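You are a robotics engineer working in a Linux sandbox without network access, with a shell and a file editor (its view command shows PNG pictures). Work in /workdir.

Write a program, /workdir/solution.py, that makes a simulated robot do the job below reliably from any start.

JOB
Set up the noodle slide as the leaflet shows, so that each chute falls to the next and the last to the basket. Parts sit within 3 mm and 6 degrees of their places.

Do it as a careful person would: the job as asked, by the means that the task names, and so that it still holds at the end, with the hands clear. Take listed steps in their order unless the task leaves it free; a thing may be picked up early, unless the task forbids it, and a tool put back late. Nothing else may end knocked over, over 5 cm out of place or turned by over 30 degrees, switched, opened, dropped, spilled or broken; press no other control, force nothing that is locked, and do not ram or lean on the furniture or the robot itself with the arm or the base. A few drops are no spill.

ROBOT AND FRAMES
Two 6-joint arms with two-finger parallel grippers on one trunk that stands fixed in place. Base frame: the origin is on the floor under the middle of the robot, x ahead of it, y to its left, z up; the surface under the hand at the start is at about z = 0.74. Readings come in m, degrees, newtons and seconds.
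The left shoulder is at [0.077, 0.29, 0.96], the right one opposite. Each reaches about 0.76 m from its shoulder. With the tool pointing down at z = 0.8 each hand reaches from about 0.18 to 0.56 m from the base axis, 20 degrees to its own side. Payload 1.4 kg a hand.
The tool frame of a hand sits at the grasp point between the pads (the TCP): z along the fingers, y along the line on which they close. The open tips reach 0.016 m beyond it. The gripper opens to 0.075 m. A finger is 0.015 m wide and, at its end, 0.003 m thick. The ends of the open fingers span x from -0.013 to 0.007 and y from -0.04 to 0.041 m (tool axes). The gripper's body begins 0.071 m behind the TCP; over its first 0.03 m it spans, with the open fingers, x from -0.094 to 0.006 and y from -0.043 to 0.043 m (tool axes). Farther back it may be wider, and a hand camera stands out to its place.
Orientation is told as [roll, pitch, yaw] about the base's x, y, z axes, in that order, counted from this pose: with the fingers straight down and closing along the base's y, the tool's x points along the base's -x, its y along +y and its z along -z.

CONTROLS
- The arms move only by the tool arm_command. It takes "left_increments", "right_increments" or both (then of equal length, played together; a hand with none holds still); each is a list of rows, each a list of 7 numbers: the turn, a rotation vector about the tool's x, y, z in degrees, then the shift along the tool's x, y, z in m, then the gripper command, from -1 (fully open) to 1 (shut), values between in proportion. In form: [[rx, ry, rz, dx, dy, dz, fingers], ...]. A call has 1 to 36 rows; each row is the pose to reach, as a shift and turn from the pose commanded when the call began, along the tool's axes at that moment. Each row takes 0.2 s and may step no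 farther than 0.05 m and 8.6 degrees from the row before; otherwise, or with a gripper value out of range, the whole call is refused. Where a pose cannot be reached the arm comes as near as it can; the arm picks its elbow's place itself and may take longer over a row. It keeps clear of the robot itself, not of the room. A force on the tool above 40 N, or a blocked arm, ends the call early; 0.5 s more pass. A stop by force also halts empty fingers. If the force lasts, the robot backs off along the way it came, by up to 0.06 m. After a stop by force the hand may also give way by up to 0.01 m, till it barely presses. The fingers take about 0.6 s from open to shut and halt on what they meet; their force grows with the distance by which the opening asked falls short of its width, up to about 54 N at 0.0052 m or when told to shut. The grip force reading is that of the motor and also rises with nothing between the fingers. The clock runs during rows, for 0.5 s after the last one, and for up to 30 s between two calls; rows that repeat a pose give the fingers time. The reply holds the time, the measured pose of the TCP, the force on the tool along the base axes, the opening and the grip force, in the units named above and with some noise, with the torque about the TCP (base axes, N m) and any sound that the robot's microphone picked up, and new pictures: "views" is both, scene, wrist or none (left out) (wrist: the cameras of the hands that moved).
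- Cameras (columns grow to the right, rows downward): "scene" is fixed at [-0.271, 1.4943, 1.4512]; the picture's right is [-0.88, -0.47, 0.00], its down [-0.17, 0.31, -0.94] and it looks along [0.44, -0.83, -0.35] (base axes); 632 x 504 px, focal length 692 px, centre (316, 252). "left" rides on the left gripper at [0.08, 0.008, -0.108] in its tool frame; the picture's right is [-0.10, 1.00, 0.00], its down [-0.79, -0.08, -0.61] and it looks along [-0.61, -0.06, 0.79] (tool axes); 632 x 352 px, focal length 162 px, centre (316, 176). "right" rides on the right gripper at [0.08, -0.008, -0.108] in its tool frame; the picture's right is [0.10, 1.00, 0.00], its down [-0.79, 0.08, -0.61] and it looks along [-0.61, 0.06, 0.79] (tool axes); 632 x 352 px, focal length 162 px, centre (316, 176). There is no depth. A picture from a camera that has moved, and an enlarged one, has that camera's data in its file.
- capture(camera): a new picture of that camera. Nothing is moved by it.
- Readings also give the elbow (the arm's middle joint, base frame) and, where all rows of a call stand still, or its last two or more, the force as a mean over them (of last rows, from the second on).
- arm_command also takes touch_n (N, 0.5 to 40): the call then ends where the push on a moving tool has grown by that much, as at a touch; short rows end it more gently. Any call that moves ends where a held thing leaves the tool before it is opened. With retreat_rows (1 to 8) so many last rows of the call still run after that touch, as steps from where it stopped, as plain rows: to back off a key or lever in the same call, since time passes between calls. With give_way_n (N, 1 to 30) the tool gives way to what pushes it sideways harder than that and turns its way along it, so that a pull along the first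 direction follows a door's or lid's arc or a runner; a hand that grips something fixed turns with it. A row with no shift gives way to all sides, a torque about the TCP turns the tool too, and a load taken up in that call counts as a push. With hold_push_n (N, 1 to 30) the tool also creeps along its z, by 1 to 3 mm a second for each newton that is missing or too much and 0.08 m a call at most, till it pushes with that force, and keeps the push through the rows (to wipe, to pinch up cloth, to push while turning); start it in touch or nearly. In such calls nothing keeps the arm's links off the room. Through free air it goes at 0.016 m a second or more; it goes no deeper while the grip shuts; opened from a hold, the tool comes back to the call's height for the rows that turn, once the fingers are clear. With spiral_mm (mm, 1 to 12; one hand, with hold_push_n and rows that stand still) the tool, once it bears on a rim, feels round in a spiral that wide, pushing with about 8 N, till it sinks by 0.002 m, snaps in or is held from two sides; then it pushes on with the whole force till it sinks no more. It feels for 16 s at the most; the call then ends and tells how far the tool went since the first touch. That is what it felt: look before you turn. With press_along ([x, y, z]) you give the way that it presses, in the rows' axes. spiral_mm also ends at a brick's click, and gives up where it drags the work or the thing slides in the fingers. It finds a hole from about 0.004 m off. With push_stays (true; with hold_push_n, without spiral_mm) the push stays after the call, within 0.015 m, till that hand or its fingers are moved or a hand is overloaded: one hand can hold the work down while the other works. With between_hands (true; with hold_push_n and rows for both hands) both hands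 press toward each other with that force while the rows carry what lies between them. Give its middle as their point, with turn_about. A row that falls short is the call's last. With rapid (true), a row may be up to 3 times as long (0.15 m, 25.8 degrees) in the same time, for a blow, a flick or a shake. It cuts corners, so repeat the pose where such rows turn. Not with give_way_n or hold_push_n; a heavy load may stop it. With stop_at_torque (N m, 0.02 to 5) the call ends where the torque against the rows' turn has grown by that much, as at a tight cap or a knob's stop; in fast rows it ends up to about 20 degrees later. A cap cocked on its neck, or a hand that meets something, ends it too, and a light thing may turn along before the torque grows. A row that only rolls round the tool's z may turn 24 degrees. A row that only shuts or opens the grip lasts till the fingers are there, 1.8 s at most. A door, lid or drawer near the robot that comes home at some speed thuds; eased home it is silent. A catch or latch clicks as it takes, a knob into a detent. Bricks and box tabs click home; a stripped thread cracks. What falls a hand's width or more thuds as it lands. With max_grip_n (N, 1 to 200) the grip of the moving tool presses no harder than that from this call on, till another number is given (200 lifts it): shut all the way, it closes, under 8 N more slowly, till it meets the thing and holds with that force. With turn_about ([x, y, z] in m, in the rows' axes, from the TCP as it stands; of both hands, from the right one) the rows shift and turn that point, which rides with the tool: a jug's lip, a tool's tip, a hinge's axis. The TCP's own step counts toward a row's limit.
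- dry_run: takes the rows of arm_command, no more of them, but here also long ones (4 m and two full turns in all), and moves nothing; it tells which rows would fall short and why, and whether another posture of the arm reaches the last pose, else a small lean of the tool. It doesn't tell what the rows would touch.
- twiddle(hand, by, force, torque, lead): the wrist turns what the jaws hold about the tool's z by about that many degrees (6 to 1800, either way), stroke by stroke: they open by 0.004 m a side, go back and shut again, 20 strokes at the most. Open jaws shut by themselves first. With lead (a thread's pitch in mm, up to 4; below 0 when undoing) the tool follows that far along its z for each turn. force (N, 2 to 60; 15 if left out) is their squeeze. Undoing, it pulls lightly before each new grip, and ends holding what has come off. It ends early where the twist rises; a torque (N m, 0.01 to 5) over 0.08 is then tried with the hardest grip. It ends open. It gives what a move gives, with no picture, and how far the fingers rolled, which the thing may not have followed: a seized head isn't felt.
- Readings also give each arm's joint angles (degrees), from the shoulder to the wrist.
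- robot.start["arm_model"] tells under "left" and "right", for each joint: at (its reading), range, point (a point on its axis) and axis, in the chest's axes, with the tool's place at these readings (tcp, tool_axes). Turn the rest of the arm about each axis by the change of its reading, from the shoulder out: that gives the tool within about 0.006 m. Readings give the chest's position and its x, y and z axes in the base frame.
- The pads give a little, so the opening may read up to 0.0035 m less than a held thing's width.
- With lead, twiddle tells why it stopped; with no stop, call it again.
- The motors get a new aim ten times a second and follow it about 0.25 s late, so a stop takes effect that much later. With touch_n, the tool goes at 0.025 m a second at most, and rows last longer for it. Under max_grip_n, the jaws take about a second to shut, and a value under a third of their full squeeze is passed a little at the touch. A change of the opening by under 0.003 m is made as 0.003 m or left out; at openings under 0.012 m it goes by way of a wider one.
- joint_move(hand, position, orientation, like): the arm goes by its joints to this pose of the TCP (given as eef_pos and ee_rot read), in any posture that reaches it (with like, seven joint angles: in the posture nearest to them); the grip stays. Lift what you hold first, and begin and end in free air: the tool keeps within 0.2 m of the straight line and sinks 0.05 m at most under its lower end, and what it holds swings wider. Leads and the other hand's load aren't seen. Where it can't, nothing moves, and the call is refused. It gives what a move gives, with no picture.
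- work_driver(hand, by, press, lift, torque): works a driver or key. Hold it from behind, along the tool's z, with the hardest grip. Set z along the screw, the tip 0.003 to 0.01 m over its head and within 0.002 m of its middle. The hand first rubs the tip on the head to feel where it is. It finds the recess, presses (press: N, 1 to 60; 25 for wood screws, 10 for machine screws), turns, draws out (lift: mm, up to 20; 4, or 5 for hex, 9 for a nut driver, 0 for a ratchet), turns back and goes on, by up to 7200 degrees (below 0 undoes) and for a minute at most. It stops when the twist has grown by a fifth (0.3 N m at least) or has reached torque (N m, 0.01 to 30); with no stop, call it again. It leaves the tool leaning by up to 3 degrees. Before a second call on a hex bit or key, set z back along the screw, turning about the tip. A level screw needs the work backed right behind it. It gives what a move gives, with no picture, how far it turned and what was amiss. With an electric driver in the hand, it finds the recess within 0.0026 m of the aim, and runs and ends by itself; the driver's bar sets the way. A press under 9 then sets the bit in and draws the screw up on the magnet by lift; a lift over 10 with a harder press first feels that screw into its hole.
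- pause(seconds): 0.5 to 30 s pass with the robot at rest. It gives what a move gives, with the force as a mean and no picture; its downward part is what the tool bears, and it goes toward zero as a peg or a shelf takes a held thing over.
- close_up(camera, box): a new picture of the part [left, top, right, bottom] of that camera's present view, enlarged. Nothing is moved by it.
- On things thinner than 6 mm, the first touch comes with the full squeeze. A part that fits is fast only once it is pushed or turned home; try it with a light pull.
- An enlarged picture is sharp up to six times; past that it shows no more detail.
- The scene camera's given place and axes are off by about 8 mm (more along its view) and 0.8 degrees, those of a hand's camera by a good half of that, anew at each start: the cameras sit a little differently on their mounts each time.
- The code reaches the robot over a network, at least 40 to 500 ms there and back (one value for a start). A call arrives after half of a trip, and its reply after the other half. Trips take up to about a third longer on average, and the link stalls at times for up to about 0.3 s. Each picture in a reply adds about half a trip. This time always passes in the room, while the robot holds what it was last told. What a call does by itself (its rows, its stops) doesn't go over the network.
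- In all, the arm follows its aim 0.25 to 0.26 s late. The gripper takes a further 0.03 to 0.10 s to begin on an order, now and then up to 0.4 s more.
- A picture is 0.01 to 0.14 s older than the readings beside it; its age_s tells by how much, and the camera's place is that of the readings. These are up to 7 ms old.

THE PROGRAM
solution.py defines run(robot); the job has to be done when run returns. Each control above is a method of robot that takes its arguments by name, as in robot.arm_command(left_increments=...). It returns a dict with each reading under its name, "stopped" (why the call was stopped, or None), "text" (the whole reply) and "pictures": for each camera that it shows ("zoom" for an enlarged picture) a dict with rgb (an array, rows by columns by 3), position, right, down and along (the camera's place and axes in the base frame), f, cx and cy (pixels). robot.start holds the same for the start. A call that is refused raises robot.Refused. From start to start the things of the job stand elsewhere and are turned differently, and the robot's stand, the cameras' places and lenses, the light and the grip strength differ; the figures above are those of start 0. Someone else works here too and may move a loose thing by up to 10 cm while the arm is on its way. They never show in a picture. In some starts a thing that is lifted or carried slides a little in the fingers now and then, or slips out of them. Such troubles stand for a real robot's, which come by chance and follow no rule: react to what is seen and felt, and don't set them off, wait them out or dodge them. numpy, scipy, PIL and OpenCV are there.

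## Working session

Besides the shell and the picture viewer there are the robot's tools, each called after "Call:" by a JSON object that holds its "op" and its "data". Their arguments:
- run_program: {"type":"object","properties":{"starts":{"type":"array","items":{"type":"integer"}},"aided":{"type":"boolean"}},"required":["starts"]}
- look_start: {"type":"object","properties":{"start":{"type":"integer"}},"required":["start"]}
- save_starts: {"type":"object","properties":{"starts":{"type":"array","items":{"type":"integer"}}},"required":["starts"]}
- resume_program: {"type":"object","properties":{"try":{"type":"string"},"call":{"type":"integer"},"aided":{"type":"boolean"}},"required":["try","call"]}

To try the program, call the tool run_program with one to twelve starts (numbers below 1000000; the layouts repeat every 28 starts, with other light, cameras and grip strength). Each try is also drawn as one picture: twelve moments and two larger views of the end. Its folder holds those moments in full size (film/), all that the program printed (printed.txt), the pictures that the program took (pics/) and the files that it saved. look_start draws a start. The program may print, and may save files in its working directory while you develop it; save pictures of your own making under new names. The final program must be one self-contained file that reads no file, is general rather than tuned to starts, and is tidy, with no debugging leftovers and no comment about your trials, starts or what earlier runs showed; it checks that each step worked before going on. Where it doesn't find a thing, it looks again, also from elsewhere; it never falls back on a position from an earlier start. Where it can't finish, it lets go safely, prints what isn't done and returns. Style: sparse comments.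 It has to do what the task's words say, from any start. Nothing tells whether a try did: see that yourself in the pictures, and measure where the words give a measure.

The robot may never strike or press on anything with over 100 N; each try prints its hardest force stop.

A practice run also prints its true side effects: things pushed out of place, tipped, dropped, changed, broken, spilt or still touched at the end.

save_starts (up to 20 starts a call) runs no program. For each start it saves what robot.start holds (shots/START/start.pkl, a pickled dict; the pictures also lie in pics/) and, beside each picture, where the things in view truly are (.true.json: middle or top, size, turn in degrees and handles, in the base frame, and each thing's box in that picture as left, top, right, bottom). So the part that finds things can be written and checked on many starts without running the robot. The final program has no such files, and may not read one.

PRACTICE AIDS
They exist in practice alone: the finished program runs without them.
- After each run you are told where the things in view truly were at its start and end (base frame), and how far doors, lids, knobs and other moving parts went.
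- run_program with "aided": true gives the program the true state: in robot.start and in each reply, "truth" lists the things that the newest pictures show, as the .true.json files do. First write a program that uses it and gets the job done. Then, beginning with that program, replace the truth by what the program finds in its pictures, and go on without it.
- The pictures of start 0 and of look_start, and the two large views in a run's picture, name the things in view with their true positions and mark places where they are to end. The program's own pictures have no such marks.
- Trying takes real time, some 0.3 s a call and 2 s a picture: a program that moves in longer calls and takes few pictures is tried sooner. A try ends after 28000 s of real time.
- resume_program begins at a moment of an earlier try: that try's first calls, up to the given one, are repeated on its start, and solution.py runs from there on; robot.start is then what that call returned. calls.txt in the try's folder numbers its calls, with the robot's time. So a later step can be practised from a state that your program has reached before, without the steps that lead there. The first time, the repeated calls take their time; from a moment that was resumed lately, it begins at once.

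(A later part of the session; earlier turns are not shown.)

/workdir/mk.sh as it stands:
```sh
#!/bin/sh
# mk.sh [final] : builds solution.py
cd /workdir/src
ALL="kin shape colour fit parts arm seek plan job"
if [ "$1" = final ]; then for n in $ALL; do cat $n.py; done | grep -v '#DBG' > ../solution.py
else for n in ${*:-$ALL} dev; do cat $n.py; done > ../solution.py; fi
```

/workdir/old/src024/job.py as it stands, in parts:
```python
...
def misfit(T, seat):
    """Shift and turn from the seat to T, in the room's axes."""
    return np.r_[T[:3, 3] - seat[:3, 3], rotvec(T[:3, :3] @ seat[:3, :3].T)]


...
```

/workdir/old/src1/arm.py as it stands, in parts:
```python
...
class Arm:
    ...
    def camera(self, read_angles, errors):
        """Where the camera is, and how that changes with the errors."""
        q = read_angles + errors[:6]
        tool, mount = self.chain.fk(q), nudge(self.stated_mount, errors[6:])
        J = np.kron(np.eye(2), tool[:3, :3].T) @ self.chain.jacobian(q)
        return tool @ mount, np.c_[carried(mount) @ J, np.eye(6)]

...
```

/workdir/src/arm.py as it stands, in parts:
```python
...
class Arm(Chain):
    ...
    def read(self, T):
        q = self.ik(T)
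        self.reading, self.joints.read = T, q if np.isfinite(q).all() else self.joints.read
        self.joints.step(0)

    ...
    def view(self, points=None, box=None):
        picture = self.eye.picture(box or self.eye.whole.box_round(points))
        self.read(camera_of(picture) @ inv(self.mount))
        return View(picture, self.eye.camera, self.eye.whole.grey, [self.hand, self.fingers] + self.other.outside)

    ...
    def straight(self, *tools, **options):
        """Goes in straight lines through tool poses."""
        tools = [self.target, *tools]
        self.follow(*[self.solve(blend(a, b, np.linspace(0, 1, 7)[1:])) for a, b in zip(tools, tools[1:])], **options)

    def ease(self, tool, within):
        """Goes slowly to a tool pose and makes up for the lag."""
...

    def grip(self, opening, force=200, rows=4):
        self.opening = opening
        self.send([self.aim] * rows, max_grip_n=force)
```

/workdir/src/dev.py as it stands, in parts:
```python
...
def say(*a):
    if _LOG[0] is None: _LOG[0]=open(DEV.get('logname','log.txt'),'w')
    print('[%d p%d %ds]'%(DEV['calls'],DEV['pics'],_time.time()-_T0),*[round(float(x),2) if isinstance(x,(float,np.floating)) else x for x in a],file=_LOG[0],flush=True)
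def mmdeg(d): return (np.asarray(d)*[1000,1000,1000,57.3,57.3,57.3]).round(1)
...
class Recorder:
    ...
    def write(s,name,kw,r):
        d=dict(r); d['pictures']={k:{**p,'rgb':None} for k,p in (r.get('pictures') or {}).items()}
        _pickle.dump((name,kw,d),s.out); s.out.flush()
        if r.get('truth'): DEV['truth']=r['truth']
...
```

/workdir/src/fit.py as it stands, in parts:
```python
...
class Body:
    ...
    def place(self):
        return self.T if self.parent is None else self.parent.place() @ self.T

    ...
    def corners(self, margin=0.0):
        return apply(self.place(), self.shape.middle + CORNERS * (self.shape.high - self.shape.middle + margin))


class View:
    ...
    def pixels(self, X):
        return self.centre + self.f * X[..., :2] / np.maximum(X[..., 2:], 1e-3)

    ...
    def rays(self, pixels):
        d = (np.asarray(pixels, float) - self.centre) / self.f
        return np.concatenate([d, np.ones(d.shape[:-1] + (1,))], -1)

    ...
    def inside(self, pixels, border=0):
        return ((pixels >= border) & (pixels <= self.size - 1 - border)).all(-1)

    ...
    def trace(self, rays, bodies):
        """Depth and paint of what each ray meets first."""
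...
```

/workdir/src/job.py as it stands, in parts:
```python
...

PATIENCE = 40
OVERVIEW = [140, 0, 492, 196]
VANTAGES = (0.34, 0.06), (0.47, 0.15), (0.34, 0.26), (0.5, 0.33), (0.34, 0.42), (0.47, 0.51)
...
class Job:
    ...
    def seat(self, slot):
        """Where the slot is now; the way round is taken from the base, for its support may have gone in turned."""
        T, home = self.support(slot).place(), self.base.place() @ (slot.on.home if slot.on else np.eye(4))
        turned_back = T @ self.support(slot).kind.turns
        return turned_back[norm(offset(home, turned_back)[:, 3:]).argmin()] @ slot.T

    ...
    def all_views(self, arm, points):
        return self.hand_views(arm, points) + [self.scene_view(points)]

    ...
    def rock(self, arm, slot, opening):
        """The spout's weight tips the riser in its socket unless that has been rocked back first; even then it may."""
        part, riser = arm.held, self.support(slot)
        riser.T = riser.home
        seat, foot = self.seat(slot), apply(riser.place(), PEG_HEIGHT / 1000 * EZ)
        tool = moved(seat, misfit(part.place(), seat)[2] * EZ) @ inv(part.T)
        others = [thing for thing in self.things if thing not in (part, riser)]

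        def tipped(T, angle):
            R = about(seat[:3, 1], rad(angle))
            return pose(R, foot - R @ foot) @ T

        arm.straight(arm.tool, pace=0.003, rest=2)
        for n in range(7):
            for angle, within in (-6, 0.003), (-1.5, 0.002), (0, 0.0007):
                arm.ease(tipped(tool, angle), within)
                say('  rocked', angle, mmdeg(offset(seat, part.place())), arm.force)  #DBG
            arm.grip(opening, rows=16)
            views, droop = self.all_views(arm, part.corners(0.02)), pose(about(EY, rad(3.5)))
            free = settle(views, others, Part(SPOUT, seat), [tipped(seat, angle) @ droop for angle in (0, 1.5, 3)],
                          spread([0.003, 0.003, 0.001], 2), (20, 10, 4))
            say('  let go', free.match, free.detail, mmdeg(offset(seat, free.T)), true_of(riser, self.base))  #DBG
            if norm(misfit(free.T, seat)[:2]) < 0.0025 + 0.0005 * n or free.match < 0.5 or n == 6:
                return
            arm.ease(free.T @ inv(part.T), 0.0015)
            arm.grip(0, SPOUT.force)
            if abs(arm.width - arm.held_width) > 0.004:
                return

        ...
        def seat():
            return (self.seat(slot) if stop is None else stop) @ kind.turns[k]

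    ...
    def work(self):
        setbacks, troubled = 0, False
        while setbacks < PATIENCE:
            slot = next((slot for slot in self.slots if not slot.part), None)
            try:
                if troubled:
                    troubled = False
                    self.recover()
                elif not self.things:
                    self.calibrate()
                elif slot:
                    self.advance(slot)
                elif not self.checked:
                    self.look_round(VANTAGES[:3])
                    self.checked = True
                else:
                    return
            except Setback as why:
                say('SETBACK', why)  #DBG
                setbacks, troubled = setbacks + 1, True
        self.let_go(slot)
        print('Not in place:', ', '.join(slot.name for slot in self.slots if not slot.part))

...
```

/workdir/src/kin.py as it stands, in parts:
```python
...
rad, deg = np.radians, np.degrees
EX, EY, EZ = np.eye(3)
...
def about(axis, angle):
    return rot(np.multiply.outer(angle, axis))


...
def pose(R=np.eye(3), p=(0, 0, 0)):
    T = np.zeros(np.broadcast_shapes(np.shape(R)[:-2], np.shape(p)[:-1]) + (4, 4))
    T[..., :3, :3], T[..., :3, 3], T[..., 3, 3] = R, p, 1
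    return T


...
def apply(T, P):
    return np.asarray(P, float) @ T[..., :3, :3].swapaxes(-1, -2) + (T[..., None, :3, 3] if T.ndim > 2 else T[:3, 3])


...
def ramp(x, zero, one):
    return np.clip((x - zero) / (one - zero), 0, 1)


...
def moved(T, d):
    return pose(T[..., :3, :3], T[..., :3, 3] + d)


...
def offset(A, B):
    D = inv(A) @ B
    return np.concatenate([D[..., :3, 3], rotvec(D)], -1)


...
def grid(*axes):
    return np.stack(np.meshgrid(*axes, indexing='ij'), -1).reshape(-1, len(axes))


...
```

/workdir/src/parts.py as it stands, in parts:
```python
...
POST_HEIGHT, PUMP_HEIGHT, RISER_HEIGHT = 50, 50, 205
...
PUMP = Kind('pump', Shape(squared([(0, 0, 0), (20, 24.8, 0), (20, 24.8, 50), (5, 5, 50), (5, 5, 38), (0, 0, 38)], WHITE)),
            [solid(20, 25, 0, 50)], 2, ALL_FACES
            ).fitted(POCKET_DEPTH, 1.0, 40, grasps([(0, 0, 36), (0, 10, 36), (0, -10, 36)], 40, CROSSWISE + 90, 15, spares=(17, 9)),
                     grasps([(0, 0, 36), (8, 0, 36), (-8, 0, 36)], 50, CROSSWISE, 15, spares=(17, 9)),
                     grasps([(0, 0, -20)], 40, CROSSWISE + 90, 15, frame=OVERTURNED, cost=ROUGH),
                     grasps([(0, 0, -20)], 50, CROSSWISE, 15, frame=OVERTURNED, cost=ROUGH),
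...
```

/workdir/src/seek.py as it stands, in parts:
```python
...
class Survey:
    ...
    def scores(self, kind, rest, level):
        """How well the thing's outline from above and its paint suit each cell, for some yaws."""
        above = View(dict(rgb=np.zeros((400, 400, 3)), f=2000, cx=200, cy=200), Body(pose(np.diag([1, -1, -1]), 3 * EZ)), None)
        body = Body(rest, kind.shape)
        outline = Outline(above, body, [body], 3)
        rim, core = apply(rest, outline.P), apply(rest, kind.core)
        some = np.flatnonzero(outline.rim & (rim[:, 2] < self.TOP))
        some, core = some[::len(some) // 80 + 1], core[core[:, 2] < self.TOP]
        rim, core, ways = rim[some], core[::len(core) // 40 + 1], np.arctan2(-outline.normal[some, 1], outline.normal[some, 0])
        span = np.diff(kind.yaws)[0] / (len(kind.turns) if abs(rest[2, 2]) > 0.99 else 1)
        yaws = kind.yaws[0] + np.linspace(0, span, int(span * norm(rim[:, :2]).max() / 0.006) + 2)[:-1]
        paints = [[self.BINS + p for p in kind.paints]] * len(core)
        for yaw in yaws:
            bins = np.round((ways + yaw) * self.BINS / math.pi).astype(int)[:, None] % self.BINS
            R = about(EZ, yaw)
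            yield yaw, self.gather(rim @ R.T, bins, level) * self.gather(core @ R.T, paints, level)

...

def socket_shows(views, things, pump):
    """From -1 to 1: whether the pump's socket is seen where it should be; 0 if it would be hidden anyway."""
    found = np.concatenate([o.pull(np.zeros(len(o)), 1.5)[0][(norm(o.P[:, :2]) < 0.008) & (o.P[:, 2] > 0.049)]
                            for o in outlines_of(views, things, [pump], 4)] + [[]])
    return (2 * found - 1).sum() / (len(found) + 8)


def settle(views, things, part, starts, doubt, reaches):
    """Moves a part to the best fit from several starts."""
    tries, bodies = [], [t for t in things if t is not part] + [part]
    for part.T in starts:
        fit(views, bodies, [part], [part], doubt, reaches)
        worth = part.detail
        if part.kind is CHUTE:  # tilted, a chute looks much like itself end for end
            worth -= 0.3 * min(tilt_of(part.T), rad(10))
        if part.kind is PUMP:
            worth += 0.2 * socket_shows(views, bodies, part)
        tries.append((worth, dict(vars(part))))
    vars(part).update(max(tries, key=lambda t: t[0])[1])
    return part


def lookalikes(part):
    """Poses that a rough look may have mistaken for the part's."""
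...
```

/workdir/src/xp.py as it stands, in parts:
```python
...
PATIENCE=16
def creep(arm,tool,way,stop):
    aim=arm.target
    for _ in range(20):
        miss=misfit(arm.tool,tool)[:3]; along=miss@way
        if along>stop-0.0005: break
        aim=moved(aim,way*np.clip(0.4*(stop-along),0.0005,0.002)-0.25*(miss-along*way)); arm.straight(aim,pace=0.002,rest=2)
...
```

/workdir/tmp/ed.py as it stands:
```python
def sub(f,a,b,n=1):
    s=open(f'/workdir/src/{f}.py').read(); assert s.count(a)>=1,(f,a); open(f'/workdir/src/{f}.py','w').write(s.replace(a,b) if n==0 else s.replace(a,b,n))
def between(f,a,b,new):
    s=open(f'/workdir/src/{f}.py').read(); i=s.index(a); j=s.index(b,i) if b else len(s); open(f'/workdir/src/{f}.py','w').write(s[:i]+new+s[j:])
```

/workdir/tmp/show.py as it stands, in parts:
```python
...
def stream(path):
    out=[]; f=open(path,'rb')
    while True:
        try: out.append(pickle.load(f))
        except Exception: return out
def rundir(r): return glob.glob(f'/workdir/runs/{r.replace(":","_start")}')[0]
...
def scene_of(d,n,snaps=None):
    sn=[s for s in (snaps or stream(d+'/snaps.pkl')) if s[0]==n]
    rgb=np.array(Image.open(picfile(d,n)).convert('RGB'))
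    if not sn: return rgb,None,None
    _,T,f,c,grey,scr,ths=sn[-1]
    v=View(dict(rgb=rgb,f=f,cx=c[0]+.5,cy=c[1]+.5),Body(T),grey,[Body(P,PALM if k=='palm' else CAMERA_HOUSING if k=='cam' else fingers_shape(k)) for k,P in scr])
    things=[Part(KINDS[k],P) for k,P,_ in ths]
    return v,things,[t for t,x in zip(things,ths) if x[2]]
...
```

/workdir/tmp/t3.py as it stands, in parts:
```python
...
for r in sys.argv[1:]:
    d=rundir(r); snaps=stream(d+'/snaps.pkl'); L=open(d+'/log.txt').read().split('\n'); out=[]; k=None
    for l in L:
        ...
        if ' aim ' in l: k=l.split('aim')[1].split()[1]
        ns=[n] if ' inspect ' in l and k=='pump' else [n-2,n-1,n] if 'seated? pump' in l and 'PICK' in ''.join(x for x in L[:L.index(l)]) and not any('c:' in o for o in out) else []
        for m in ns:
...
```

```bash
cd /workdir && sed -n 330,345p src/job.py && ls; ls runs 2>/dev/null | tail -30; cat tmp/sv.py; cat tmp/show.py; cat src/plan.py
```

```text
        if part.match < 0.85:
            say('  tight', part.match, part.detail)  #DBG
            starts, doubt = [part.T] + list(starts), doubt + level_doubt(before, [0.01, 0.01, 0.004], 0)
            starts = [cast_about([view], self.things, part, doubt, 90) for part.T in starts]
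            settle([view], self.things, part, starts, doubt, (10, 4))
        if part.match < 0.85:
            say('  wide', part.match, part.detail)  #DBG
            leaning = tumble([view], self.things, part)
            doubt = doubt if leaning is None else leaning
        say('  inspect', part.match, part.seen, mmdeg(offset(before, part.T)), where(part.T), true_of(part, self.base))  #DBG
        if part.match < 0.5 or norm(apply(part.T, part.shape.middle) - centre) > 0.035:
            snap(self, [view], [part])  #DBG
            part.T = before
            raise Setback('the %s is not where it was' % part.kind.name)
        self.belief.add(part, doubt)
        self.look([view], [part], (6, 3))
lg
mk.sh
old
pics
runs
shots
sm
solution.py
src
start0
tmp
024_start10
024_start11
024_start12
024_start2
024_start3
024_start6
024_start8
024_start9
025_start2
026_start2
027_start10
027_start12
027_start2
027_start6
027_start7
027_start8
028_start6
028_start7
029_start6
029_start7
030_start6
030_start7
031_start28
031_start29
031_start31
031_start32
031_start33
031_start37
031_start39
031_start41
# sv.py RUN:START N kinds : re-runs the survey that ended at call N
import show
from show import *
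G2=load('kin','shape','colour','fit','parts','arm','seek','plan'); globals().update(G2); show.__dict__.update(G2); show.KINDS={k.name:k for k in (*STOCK,*FIXTURES,BASE)}
def where(T): return '(%.0f %.0f %.0f y%.0f t%.0f)'%(*(1000*T[:3,3]),deg(yaw_of(T)),deg(tilt_of(T)))
G2['say']=print; G2['where']=where
def get(r,N):
    d=rundir(r); snaps=stream(d+'/snaps.pkl'); ns=sorted({s[0] for s in snaps if s[0] and N-27<=s[0]<=N}); views=[]
    for n in ns:
        v,things,_=scene_of(d,n,snaps); v.n=n; views.append(v)
    return views,[t for t in things if t.kind is BASE or t.kind in STOCK and level_at(t.T[:3,3],[things[0]])>0.75]
if __name__=='__main__':
    import time
    views,things=get(sys.argv[1],int(sys.argv[2])); S=Survey(views,(0.2,-0.75),(0.85,0.8))
    for kind in FIXTURES+(CHUTE,POST,CUP,BASKET,PUMP,SPOUT,DISH,RISER):
        t0=time.time(); find(S,things,kind,STOCK.get(kind,1)-sum(t.kind is kind for t in things),0.6); 
        if time.time()-t0>8: print('   %.0fs'%(time.time()-t0))
    if len(sys.argv)>3:
        p=np.array([float(x) for x in sys.argv[3].split(',')])/1000; ims=[]
        for v in sorted(views,key=lambda v:norm(v.camera.place()[:3,3]-p)):
            c=v.project(p)
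            if v.inside(c,30) and len(ims)<4:
                im=v.rgb.copy(); k=3; a=np.clip(c-(80,60),0,v.size-(160,120)).astype(int); im=cv2.resize(im[a[1]:a[1]+120,a[0]:a[0]+160],None,fx=2,fy=2,interpolation=cv2.INTER_CUBIC)
                for t in things:
                    if t.kind in STOCK:
                        for q in Outline(v,t,things,2).p: cv2.circle(im,tuple(((q-a+.5)*2).astype(int)),0,(255,0,255))
                ims.append(im)
        Image.fromarray(np.hstack(ims)).save('a.png')
# show.py run n n n ... : overlays of the fitted outlines (yellow = matched)
from util import *
import os
G=load('kin','shape','colour','fit','parts'); globals().update(G)
KINDS={k.name:k for k in (*STOCK,*FIXTURES,BASE)}
def stream(path):
    out=[]; f=open(path,'rb')
    while True:
        try: out.append(pickle.load(f))
        except Exception: return out
def rundir(r): return glob.glob(f'/workdir/runs/{r.replace(":","_start")}')[0]
_F={}
def picfile(d,n,k='zoom'):
    if n==0: return f'{d}/pics/000_{k}.png'
    if d not in _F:
        ns=[i for i,c in enumerate(stream(d+'/calls.pkl')) if i and c[2]['pictures']]
        fs=sorted({int(os.path.basename(f).split('_')[0]) for f in glob.glob(d+'/pics/*.png')}-{0})
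        _F[d]=dict(zip(ns,fs))
    return f'{d}/pics/{_F[d][n]:03d}_{k}.png'
def scene_of(d,n,snaps=None):
    sn=[s for s in (snaps or stream(d+'/snaps.pkl')) if s[0]==n]
    rgb=np.array(Image.open(picfile(d,n)).convert('RGB'))
    if not sn: return rgb,None,None
    _,T,f,c,grey,scr,ths=sn[-1]
    v=View(dict(rgb=rgb,f=f,cx=c[0]+.5,cy=c[1]+.5),Body(T),grey,[Body(P,PALM if k=='palm' else CAMERA_HOUSING if k=='cam' else fingers_shape(k)) for k,P in scr])
    things=[Part(KINDS[k],P) for k,P,_ in ths]
    return v,things,[t for t,x in zip(things,ths) if x[2]]
if __name__=='__main__':
    d=rundir(sys.argv[1]); snaps=stream(d+'/snaps.pkl'); ims=[]
    picfile(d,min(s[0] for s in snaps if s[0]))
    for n in map(int,sys.argv[2:]):
        n=max(k for k in _F[d] if k<=n)
        v,things,sought=scene_of(d,n,snaps)
        im=v if things is None else overlay(G,v,things,sought)
        if im.shape[0]>352 and len(sys.argv)>4: im=cv2.resize(im,None,fx=352/504,fy=352/504,interpolation=cv2.INTER_AREA)
        cv2.putText(im,str(n),(4,16),0,0.6,(255,0,0),2); ims.append(im)
    mont(ims,2,'/workdir/tmp/a.png')


# ---------------------------------------------------------------------- planning

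BACK, LIFT, SAG, HOP = 0.06, 0.028, 0.015, 7.0
FURNITURE = [solid(2000, 2000, 0, 1000 * TABLE), solid(168, 450, 0, 868), rod(60, 0, 2000),
             rod(70, 0, 1000, (60, 300)), rod(70, 0, 1000, (60, -300))]


def gaps(arm, q, width, solids, load=None):
    """The room left round the arm, the hand and its load, for rows of joint angles."""
    (centres, radii), n = arm.balls(q, width), len(arm.BALLS)
    groups = [(centres[:, :n], radii[:n]), (centres[:, n:], radii[n:])]
    if load:
        skin = apply(arm.fk(q) @ load.T, load.kind.skin)
        groups += [(skin, 0.005), (skin - SAG * EZ, 0.005)]
    return np.min([clearance(c, r, solids) for c, r in groups], 0)


def rate(arm, tools, openings, entry, solids):
    """The cost of working at each tool pose: coming or going along the fingers, and straight up or down."""
    ways = [tools, moved(tools, 0.006 * EZ), moved(tools, (entry + LIFT) * EZ), tools @ shift(z=-BACK / 2), tools @ shift(z=-BACK)]
    q, cost = arm.ik(np.stack(ways, 1)), np.full(len(tools), np.inf)
    margin = arm.margin(q).min(1)
    for opening in np.unique(openings):
        k = np.flatnonzero((margin > rad(3)) & (openings == opening))
        if len(k):
            gap = gaps(arm, q[k].reshape(-1, 6), opening, solids).reshape(len(k), -1)
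            tight = ramp(gap[:, 1:].min(1), 0.01, 0) ** 2 + ramp(margin[k], rad(18), rad(3)) ** 2
            tight += ramp(q[k, :, 2].min(1), rad(-38), rad(-67)) ** 2
            cost[k] = np.where(gap.min(1) > 0, 5 * tight, np.inf)
    return cost


def grasp_costs(arm, kind, T, solids, dearest=np.inf):
    costs, k = np.full(len(kind.costs), np.inf), kind.costs < dearest
    costs[k] = rate(arm, T @ kind.grasps[k], kind.openings[k], kind.entry, solids) + kind.costs[k] / 2
    return costs


def by_family(kind, costs):
    """The least cost among grasps that the part's symmetry makes alike."""
    least = np.full(kind.family.max() + 1, np.inf)
    np.minimum.at(least, kind.family, costs)
    return least


def spots(part, things, rests):
    """Free places, spread over the trays and the table's front, where a part can be set down."""
    kind, others = part.kind, [t for t in things if t is not part]
    solids, out = [block for t in others for block in t.solids()], []
    for rest in rests:
        span = 2 * math.pi / (len(kind.turns) if abs(rest[2, 2]) > 0.99 else 1)
        for yaw in np.arange(0, span - 0.01, rad(45)):
            places = grid(np.arange(0.29, 0.62, 0.02), np.arange(-0.5, 0.51, 0.02), [TABLE])
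            places[:, 2] = [level_at(p, others) for p in places]
            poses = upright(places, yaw) @ rest
            skin = apply(poses, kind.skin)
            strip = (places[:, 0] < 0.38) & (np.abs(places[:, 1]) < 0.35) & (skin[..., 0].min(1) > 0.26)
            usable = np.where(places[:, 2] > TABLE, places[:, 2] < TABLE + 0.01, strip)
            room = clearance(skin + 0.001 * EZ, 0, solids)
            skin[..., 2] = TABLE + 0.04
            free = np.where(usable & (room > 0), clearance(skin, 0, solids, 0.06), 0)
            for _ in range(8):
                k = free.argmax()
                if free[k] > 0.015:
                    out.append(poses[k])
                    free[norm(places - places[k]) < 0.11] = 0
    return out


def plan(arms, things, parts, slot, shunned=()):
    """The first stage of the cheapest way of one of the parts to the slot: part, arm, grasp, and a stop if it needs one."""
    best = np.inf, None
    for rests, dearest, content in (0, 1, 1.5), (0, 9, HOP + 1), (1, 3, 3 * HOP), (4, 9, 0):
        for part in parts:
            kind, solids = part.kind, FURNITURE + [block for t in things if t is not part for block in t.solids()]
            poses = [part.place(), slot] + spots(part, things, kind.rests[kind is RISER:rests])
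            costs = np.array([[grasp_costs(arm, kind, T, solids, dearest) for T in poses] for arm in arms])
            costs[:, 1] += 3 * HOP * kind.rough
            for arm, grasp in shunned:
                costs[arms.index(arm), 0] += 6 * (norm(offset(grasp, part.place() @ kind.grasps) * [30, 30, 30, 3, 3, 3]) < 1)
            least = np.array([[by_family(kind, row) for row in rows] for rows in costs])
            stage = np.array([(least[:, [k]] + least).min((0, 2)) for k in range(len(poses))]) + HOP
            left = csgraph.dijkstra(np.where(np.isfinite(stage), stage, 0), indices=1)
            total = costs[:, :1] + least[..., kind.family] + np.r_[np.inf, left[1:]][:, None]
            a, k, g = np.unravel_index(total.argmin(), total.shape)
            best = min(best, (total[a, k, g], (part, arms[a], g, poses[k] if k > 1 else None)), key=lambda b: b[0])
            if rests and best[0] < content:
                break
        if best[0] < content:
            break
    return best


def in_sight(eyes, joint, inner, solids):
    """How much of a joint is seen from each eye; what lies within `inner` of it does not count as in the way."""
    ways = eyes - joint
    steps = np.linspace(inner, np.minimum(norm(ways) - 0.03, 0.6), 40).T[..., None] * unit(ways)[:, None]
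    sides = 0.012 * unit(np.cross(ways, EZ))[:, None]
    return np.mean([clearance(joint + steps + s * sides, 0, solids, 0.001) > 0 for s in (-1, 0, 1)], 0)


def lookouts(arm, seat, scene, solids):
    """Joint angles, best first, with which the idle arm sees across the other cameras' lines to the seat of this arm's load."""
    idle, kind, tool = arm.other, arm.held.kind, seat @ inv(arm.held.T)
    joint, inner = apply(seat, kind.entry * EZ), 0.025 if kind.pegged else norm(kind.shape.high[:2]) + 0.01
    heading, rise, far, k = grid(rad(np.arange(0, 360, 10)), rad([8, 16, 24, 33]), [0.25, 0.32, 0.4, 0.5], range(5)).T
    aside, lean = rad([(0, 42), (35, 42), (-35, 42), (35, 62), (-35, 62)])[k.astype(int)].T
    eyes = joint - far[:, None] * (about(EZ, heading) @ about(EY, rise))[..., 0]
    q = idle.ik(pose(hand_axes(heading + aside, lean - rise), eyes) @ pose(p=-idle.mount[:3, 3]))
    q, eyes = (a[(idle.margin(q) > rad(8)) & (eyes[:, 0] < 0.62)] for a in (q, eyes))
    working = arm.solve(np.array([moved(tool, (kind.entry + 0.004) * EZ), tool @ shift(z=-BACK)]))
    beam = cans(joint + np.outer(np.arange(0.1, 0.7, 0.04), unit(scene - joint)), [0.02] * 15)
    low = solid(2000, 2000, 0, 1000 * TABLE + 60)
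    free = gaps(idle, q, NARROW, solids + beam + [low] + arm.bulk(arm.q, 0.06) + arm.bulk(working[0], 0.06) + arm.bulk(working[1], 0.06)) > 0.025
    q, eyes = q[free], eyes[free]
    others = np.array([scene, apply(arm.fk(working[0]), arm.mount[:3, 3])])
    hiding = solids + placed(kind.solids, moved(seat, (kind.entry + 0.004) * EZ)) + cans(*arm.balls(working[0], arm.width))
    seen = in_sight(np.r_[others, eyes], joint, inner, hiding)
    ways = unit((np.r_[others, eyes] - joint) * (EX + EY))
    across = (1 - (ways[2:] @ ways[:2].T) ** 2) @ (seen[:2] * (1, 0.4) + 0.1)
    worth = seen[2:] ** 2 * (0.15 + across) * norm((eyes - joint)[:, :2]) / norm(eyes - joint) ** 2
    say('  lookouts', len(q), seen[:2], *[(round(worth[k], 1), round(seen[2 + k], 1), round(across[k], 1), (1000 * (eyes[k] - joint)).round()) for k in np.argsort(-worth)[:1]])  #DBG
    return q[np.argsort(-worth)[:(worth > 0).sum()]]


def route(arm, goal, width, solids, margin, rng):
    """Joint angles to pass through on a clear way to the goal, or None."""
    load, count, ends = arm.held, 240, np.array([arm.q, goal])
    stir = rng.normal(size=(count, 6)) * rad([15, 25, 20, 10, 15, 15]) * rng.uniform(0.1, 1, (count, 1))
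    stir[:, 1] = -np.abs(stir[:, 1])
    stir[:, 3] -= (stir[:, 1] + stir[:, 2]) * rng.uniform(0.3, 1, count)
    nodes = ends[0] + np.outer(rng.uniform(-0.5, 1.5, count).clip(0, 1), ends[1] - ends[0]) + stir
    ways_out = np.r_[np.outer([0.03, 0.06, 0.09], EZ), rng.uniform((-0.09, -0.06, 0), (0.02, 0.06, 0.1), (12, 3))]
    nodes = np.concatenate([nodes, *arm.ik(moved(arm.fk(ends), ways_out[:, None]))])
    nodes = nodes[arm.margin(nodes) > rad(6)]
    tips, room = arm.fk(ends)[:, :3, 3], gaps(arm, ends, width, solids, load) - 0.002

    def tipped(q):
        return tilt_of(arm.fk(q) @ load.T) if load and load.kind is DISH else np.zeros(len(q))

    def clear(q):
        need = (room + 10 * margin * norm(arm.fk(q)[:, None, :3, 3] - tips)).min(1).clip(max=margin)
        return (gaps(arm, q, width, solids, load) >= need) & (tipped(q) < tipped(ends).max() + rad(15))

    nodes = np.r_[ends, nodes[clear(nodes)]]
    places = arm.fk(nodes)[:, :3, 3]
    length = norm(places[:, None] - places) + 0.15 * norm(nodes[:, None] - nodes)
    low = ramp(places[:, 2] - TABLE, 0.13, 0.05)
    cost, checked = length + 0.04 + 1.5 * (low[:, None] + low) * norm(places[:, None, :2] - places[:, :2]), set()
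    for _ in range(400):
        far, onward = csgraph.dijkstra(cost, indices=1, return_predecessors=True)
        if not np.isfinite(far[0]):
            break
        path = [0]
        while path[-1] != 1:
            path.append(onward[path[-1]])
        for a, b in zip(path, path[1:]):
            if (a, b) not in checked and not clear(np.linspace(nodes[a], nodes[b], int(length[a, b] / 0.012) + 3)).all():
                cost[a, b] = cost[b, a] = np.inf
                cost[[a, b]] += 0.03
                cost[:, [a, b]] += 0.03
                break
            checked.add((a, b))
        else:
            return nodes[path[1:]]
```

```bash
cd /workdir/tmp && cat > t4.py <<'E'
from sv import *
import re
def feat(view, things, pump):
    spots = grid(np.linspace(-0.017, 0.017, 35), np.linspace(-0.022, 0.022, 45), [0.05])
    r=np.abs(spots[:, :2]).max(1)
    X = apply(inv(view.camera.place()) @ pump.place(), spots); p = view.pixels(X)
    seen = view.inside(p, 2) & (view.trace(view.rays(p), things)[0] > X[:, 2] - 0.001)
    if (seen&(r<0.0045)).sum()<40 or seen.mean()<0.5: return None
    light=np.log(8+view.smooth[tuple(np.round(p[seen]).astype(int).T[::-1])].mean(1)); r=r[seen]
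    inner,outer=light[r<0.0045],light[r>0.0075]; m=np.median(outer)
    return m-np.percentile(inner,30), np.abs(outer-m).mean(), m-np.percentile(outer,8)
for r in sys.argv[1:]:
    d=rundir(r); snaps=stream(d+'/snaps.pkl'); L=open(d+'/log.txt').read().split('\n'); out=[]; k=None
    for l in L:
        n=int(re.match(r'\[(\d+)',l)[1]) if l.startswith('[') else 0
        if ' aim ' in l: k=l.split('aim')[1].split()[1]
        ns=[n] if ' inspect ' in l and k=='pump' else [n-2,n-1,n] if 'seated? pump' in l and 'PICK' in ''.join(x for x in L[:L.index(l)]) and not any('c:' in o for o in out) else []
        for m in ns:
            if not any(s[0]==m for s in snaps): continue
            v,things,_=scene_of(d,m,snaps); ps=[t for t in things if t.kind is PUMP]
            if not ps: continue
            p=ps[0]; s=[]
            for p.T in lookalikes(p):
                f=feat(v,things,p); s.append('-' if f is None else '%.2f,%.2f,%.2f'%f)
            out.append(('i:' if len(ns)==1 else 'c:')+' '.join(s))
    print(r,*out[:5],sep=' | ')
E
python3 t4.py 027:2 027:6 027:7 027:8 027:10 027:12 031:28 031:29 031:31 031:32 031:33 031:37 031:39 031:41 024:3 024:9 024:11 2>&1 | cut -c1-260
```

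```text
027:2 | i:0.66,0.01,0.05 - - 0.57,0.12,0.35 | c:2.14,0.09,0.06 - - 0.92,0.29,1.00 | c:1.64,0.10,0.07 1.26,0.24,0.69 - - | c:1.42,0.10,0.08 0.69,0.21,0.70 - -
027:6 | i:0.68,0.00,0.01 - - 0.17,0.09,0.20 | c:0.56,0.02,0.08 0.99,0.21,0.68 - - | c:0.72,0.03,0.11 0.97,0.18,0.59 - - | c:0.83,0.02,0.09 0.43,0.15,0.48 - -
027:7 | i:0.62,0.01,0.02 - - 0.33,0.10,0.24 | i:0.64,0.01,0.02 - - 0.27,0.11,0.23 | i:0.63,0.01,0.03 0.30,0.11,0.23 - - | c:1.82,0.17,0.36 - - 1.32,0.35,1.32 | c:1.18,0.13,0.30 0.67,0.21,0.81 - -
027:8 | i:1.02,0.03,0.13 - - 0.33,0.18,0.34 | c:1.51,0.03,0.05 0.98,0.19,0.74 - - | c:1.00,0.03,0.05 0.93,0.18,0.74 - - | c:1.18,0.03,0.06 1.42,0.22,1.01 - -
027:10 | i:0.75,0.02,0.08 - - 0.38,0.12,0.24 | c:1.49,0.07,0.08 1.08,0.15,0.54 - - | c:0.95,0.04,0.04 0.15,0.13,0.36 - - | c:1.01,0.05,0.05 1.41,0.16,0.68 - -
027:12 | i:0.77,0.01,0.03 - - - | i:1.57,0.07,0.16 - - - | c:1.61,0.17,0.08 0.99,0.19,0.75 - - | c:1.10,0.14,0.04 0.57,0.16,0.50 - - | c:1.05,0.12,0.05 0.59,0.16,0.59 - -
031:28 | i:0.62,0.01,0.04 - - 0.52,0.10,0.27 | c:1.40,0.09,0.07 0.76,0.14,0.57 - - | c:0.87,0.07,0.06 - - - | c:0.84,0.09,0.06 0.82,0.10,0.38 - -
031:29 | i:0.92,0.03,0.09 - - 0.56,0.10,0.29 | i:0.94,0.04,0.12 - - 0.65,0.11,0.33 | c:1.28,0.08,0.25 - - 1.07,0.28,0.89 | c:0.72,0.07,0.21 - - - | c:0.78,0.07,0.21 0.56,0.17,0.60 - -
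031:31 | i:0.65,0.01,0.03 - - 0.61,0.14,0.32 | c:1.51,0.11,0.08 0.98,0.18,0.73 - - | c:1.02,0.08,0.06 -0.07,0.12,0.38 - - | c:0.94,0.09,0.07 0.65,0.11,0.34 - -
031:32 | i:0.82,0.01,0.04 - - 0.63,0.16,0.45 | c:1.60,0.13,0.08 1.27,0.21,0.95 - - | c:1.07,0.09,0.05 -0.01,0.13,0.37 - - | c:1.04,0.12,0.06 1.11,0.13,0.51 - -
031:33 | i:0.78,0.01,0.05 - - 0.48,0.16,0.33
031:37 | i:0.85,0.02,0.08 - - 0.57,0.12,0.33 | c:0.74,0.08,0.09 0.68,0.17,0.67 - - | c:1.02,0.06,0.03 0.47,0.13,0.44 - - | c:1.26,0.10,0.06 0.66,0.15,0.58 - -
031:39 | i:0.86,0.02,0.07 - - 0.70,0.14,0.35 | i:0.86,0.02,0.07 - - 0.75,0.14,0.36 | c:1.10,0.14,0.08 0.99,0.19,0.74 - - | c:1.21,0.11,0.04 - - - | c:1.37,0.14,0.07 0.90,0.15,0.47 - -
031:41 | i:0.79,0.01,0.03 - - - | c:0.80,0.13,0.27 1.08,0.19,0.83 - - | c:0.49,0.09,0.16 0.54,0.14,0.52 - - | c:0.91,0.14,0.28 0.73,0.12,0.38 - -
024:3 | i:0.72,0.01,0.05 - - 0.55,0.15,0.30 | c:1.48,0.16,0.10 0.77,0.18,0.66 - - | c:1.37,0.14,0.07 0.59,0.12,0.32 - -
024:9 | i:1.03,0.04,0.14 - - 0.53,0.13,0.34 | c:1.28,0.09,0.07 0.66,0.17,0.64 - - | c:1.13,0.08,0.06 0.88,0.16,0.68 - -
024:11 | i:0.84,0.02,0.05 - - 0.54,0.13,0.37 | c:1.63,0.14,0.10 0.88,0.17,0.70 - - | c:1.06,0.11,0.08 0.60,0.13,0.46 - -
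```

```bash
cd /workdir/tmp && cat > e1.py <<'E'
from ed import *
between('seek','def socket_shows','def settle','''def socket_shows(view, things, pump):
    """From -1 to 1: whether the pump's top is plain round a dark middle; 0 if it is hidden anyway."""
    spots = grid(np.linspace(-0.017, 0.017, 25), np.linspace(-0.022, 0.022, 31), [PUMP_HEIGHT / 1000])
    X, aside = apply(inv(view.camera.place()) @ pump.place(), spots), np.abs(spots[:, :2]).max(1)
    pixels = view.pixels(X)
    seen = view.inside(pixels, 2) & (view.trace(view.rays(pixels), things)[0] > X[:, 2] - 0.001)
    if seen.mean() < 0.5 or seen[aside < 0.0045].mean() < 0.5:
        return 0
    light = np.log(8 + view.smooth[tuple(np.round(pixels[seen]).astype(int).T[::-1])].mean(1))
    middle, face = light[aside[seen] < 0.0045], light[aside[seen] > 0.0075]
    dark, blotchy = np.median(face) - np.percentile(middle, 30), np.median(face) - np.percentile(face, 8)
    return 2 * ramp(dark - 2 * blotchy, 0.05, 0.3) - 1


''')
sub('seek','''        if part.kind is PUMP:
            worth += 0.2 * socket_shows(views, bodies, part)''','''        if part.kind is PUMP and len(views) == 1:
            worth += 0.2 * socket_shows(views[0], bodies, part)''')
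sub('seek','''        some = np.flatnonzero(outline.rim & (rim[:, 2] < self.TOP))
''','''        some = np.flatnonzero(outline.rim & (rim[:, 2] < self.TOP))
''')
between('job','        arm.straight(arm.tool, pace=0.003, rest=2)\n        for n in range(7):','            arm.grip(opening, rows=16)','''        arm.straight(arm.tool, pace=0.003, rest=2)
        for n in range(7):
            arm.ease(tipped(tool, -6), 0.003)
            arm.ease(tipped(tool, -2.5), 0.002)
            arm.straight(tipped(arm.target, 1.8), pace=0.002, rest=2)
            arm.creep(moved(tool, 0.001 * (1, 2, 0)[n % 3] * seat[:3, 0]), seat[:3, 0])
            say('  rocked', mmdeg(offset(seat, part.place())), arm.force)  #DBG
''')
sub('job','''        tool = moved(seat, misfit(part.place(), seat)[2] * EZ) @ inv(part.T)
''','''        droop = pose(about(EY, rad(3)))
        tool = moved(seat, (misfit(part.place(), seat)[2] + 0.001) * EZ) @ droop @ inv(part.T)
''')
sub('job','''            views, droop = self.all_views(arm, part.corners(0.02)), pose(about(EY, rad(3.5)))
''','''            views = self.all_views(arm, part.corners(0.02))
''')
sub('arm','''    def grip(self''','''    def creep(self, tool, way):
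        """Comes up to a tool pose from behind in small steps, and never goes back."""
        aim = self.target
        for _ in range(20):
            miss = misfit(self.tool, tool)[:3]
            short = -miss @ way
            if short < 0.0005:
                break
            aim = moved(aim, way * np.clip(0.4 * short, 0.0005, 0.002) - 0.25 * (miss + short * way))
            self.straight(aim, pace=0.002, rest=2)

    def grip(self''')
sub('job','''            except Setback as why:
                say('SETBACK', why)  #DBG
                setbacks, troubled = setbacks + 1, True''','''            except (Setback, ValueError, IndexError) as why:
                say('SETBACK', why, '' if isinstance(why, Setback) else __import__('traceback').format_exc())  #DBG
                setbacks, troubled = setbacks + 1, True''')
E
python3 e1.py; cd ..; grep -n "def ramp" -A3 src/*.py; sed -n '/def rock/,/def set_down/p' src/job.py; python3 -c "import numpy as np; print(np.linalg.LinAlgError.__mro__)"; cat sm; cat lg
```

```text
src/kin.py:59:def ramp(x, zero, one):
src/kin.py-60-    return np.clip((x - zero) / (one - zero), 0, 1)
src/kin.py-61-
src/kin.py-62-
    def rock(self, arm, slot, opening):
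        """The spout's weight tips the riser in its socket unless that has been rocked back first; even then it may."""
        part, riser = arm.held, self.support(slot)
        riser.T = riser.home
        seat, foot = self.seat(slot), apply(riser.place(), PEG_HEIGHT / 1000 * EZ)
        droop = pose(about(EY, rad(3)))
        tool = moved(seat, (misfit(part.place(), seat)[2] + 0.001) * EZ) @ droop @ inv(part.T)
        others = [thing for thing in self.things if thing not in (part, riser)]

        def tipped(T, angle):
            R = about(seat[:3, 1], rad(angle))
            return pose(R, foot - R @ foot) @ T

        arm.straight(arm.tool, pace=0.003, rest=2)
        for n in range(7):
            arm.ease(tipped(tool, -6), 0.003)
            arm.ease(tipped(tool, -2.5), 0.002)
            arm.straight(tipped(arm.target, 1.8), pace=0.002, rest=2)
            arm.creep(moved(tool, 0.001 * (1, 2, 0)[n % 3] * seat[:3, 0]), seat[:3, 0])
            say('  rocked', mmdeg(offset(seat, part.place())), arm.force)  #DBG
            arm.grip(opening, rows=16)
            views = self.all_views(arm, part.corners(0.02))
            free = settle(views, others, Part(SPOUT, seat), [tipped(seat, angle) @ droop for angle in (0, 1.5, 3)],
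                          spread([0.003, 0.003, 0.001], 2), (20, 10, 4))
            say('  let go', free.match, free.detail, mmdeg(offset(seat, free.T)), true_of(riser, self.base))  #DBG
            if norm(misfit(free.T, seat)[:2]) < 0.0025 + 0.0005 * n or free.match < 0.5 or n == 6:
                return
            arm.ease(free.T @ inv(part.T), 0.0015)
            arm.grip(0, SPOUT.force)
            if abs(arm.width - arm.held_width) > 0.004:
                return

    def set_down(self, arm, spot):
(<class 'numpy.linalg.LinAlgError'>, <class 'ValueError'>, <class 'Exception'>, <class 'BaseException'>, <class 'object'>)
#!/bin/bash
# sm RUN : setbacks of each start
for d in /workdir/runs/$1_start*; do echo "== ${d##*start} $(tail -1 $d/log.txt | cut -d']' -f1)] $(grep -E 'SETBACK|GONE|LAG|Error' $d/log.txt | sed -E 's/^\[([0-9]+) p[0-9]+ [0-9]+s\] +(SETBACK )?(the )?/\1 /' | cut -c1-50 | head -14 | tr '\n' ';')"; done
#!/bin/bash
# lg RUN:START from to [regex] : log lines by call number
d=runs/${1/:/_start}
awk -v a=$2 -v b=$3 '{n=substr($1,2)+0; if(n>=a&&n<=b)print}' /workdir/$d/log.txt | grep -v 'stops so far' | grep -E "${4:-.}" | sed -E 's/^\[([0-9]+) p[0-9]+ [0-9]+s\] +/\1 /; s/ +/ /g; s/\[ /[/g; s/ \]/]/g' | cut -c1-${W:-150} | head -${N:-45}
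```

```bash
cd /workdir/tmp && cat > e1.py <<'E'
from ed import *
sub('job','''PATIENCE = 40
''','''PATIENCE, MOST_SURVEYS = 40, 16
''')
sub('job','while setbacks < PATIENCE:','while setbacks < PATIENCE and self.surveys < MOST_SURVEYS:')
E
python3 e1.py; cd ..; python3 - <<'E'
s=open('src/xp.py').read(); open('src/xp.py','w').write(s[:s.index('def creep')])
E
./mk.sh && python3 -c "import solution"
```

```text
(no output)
```

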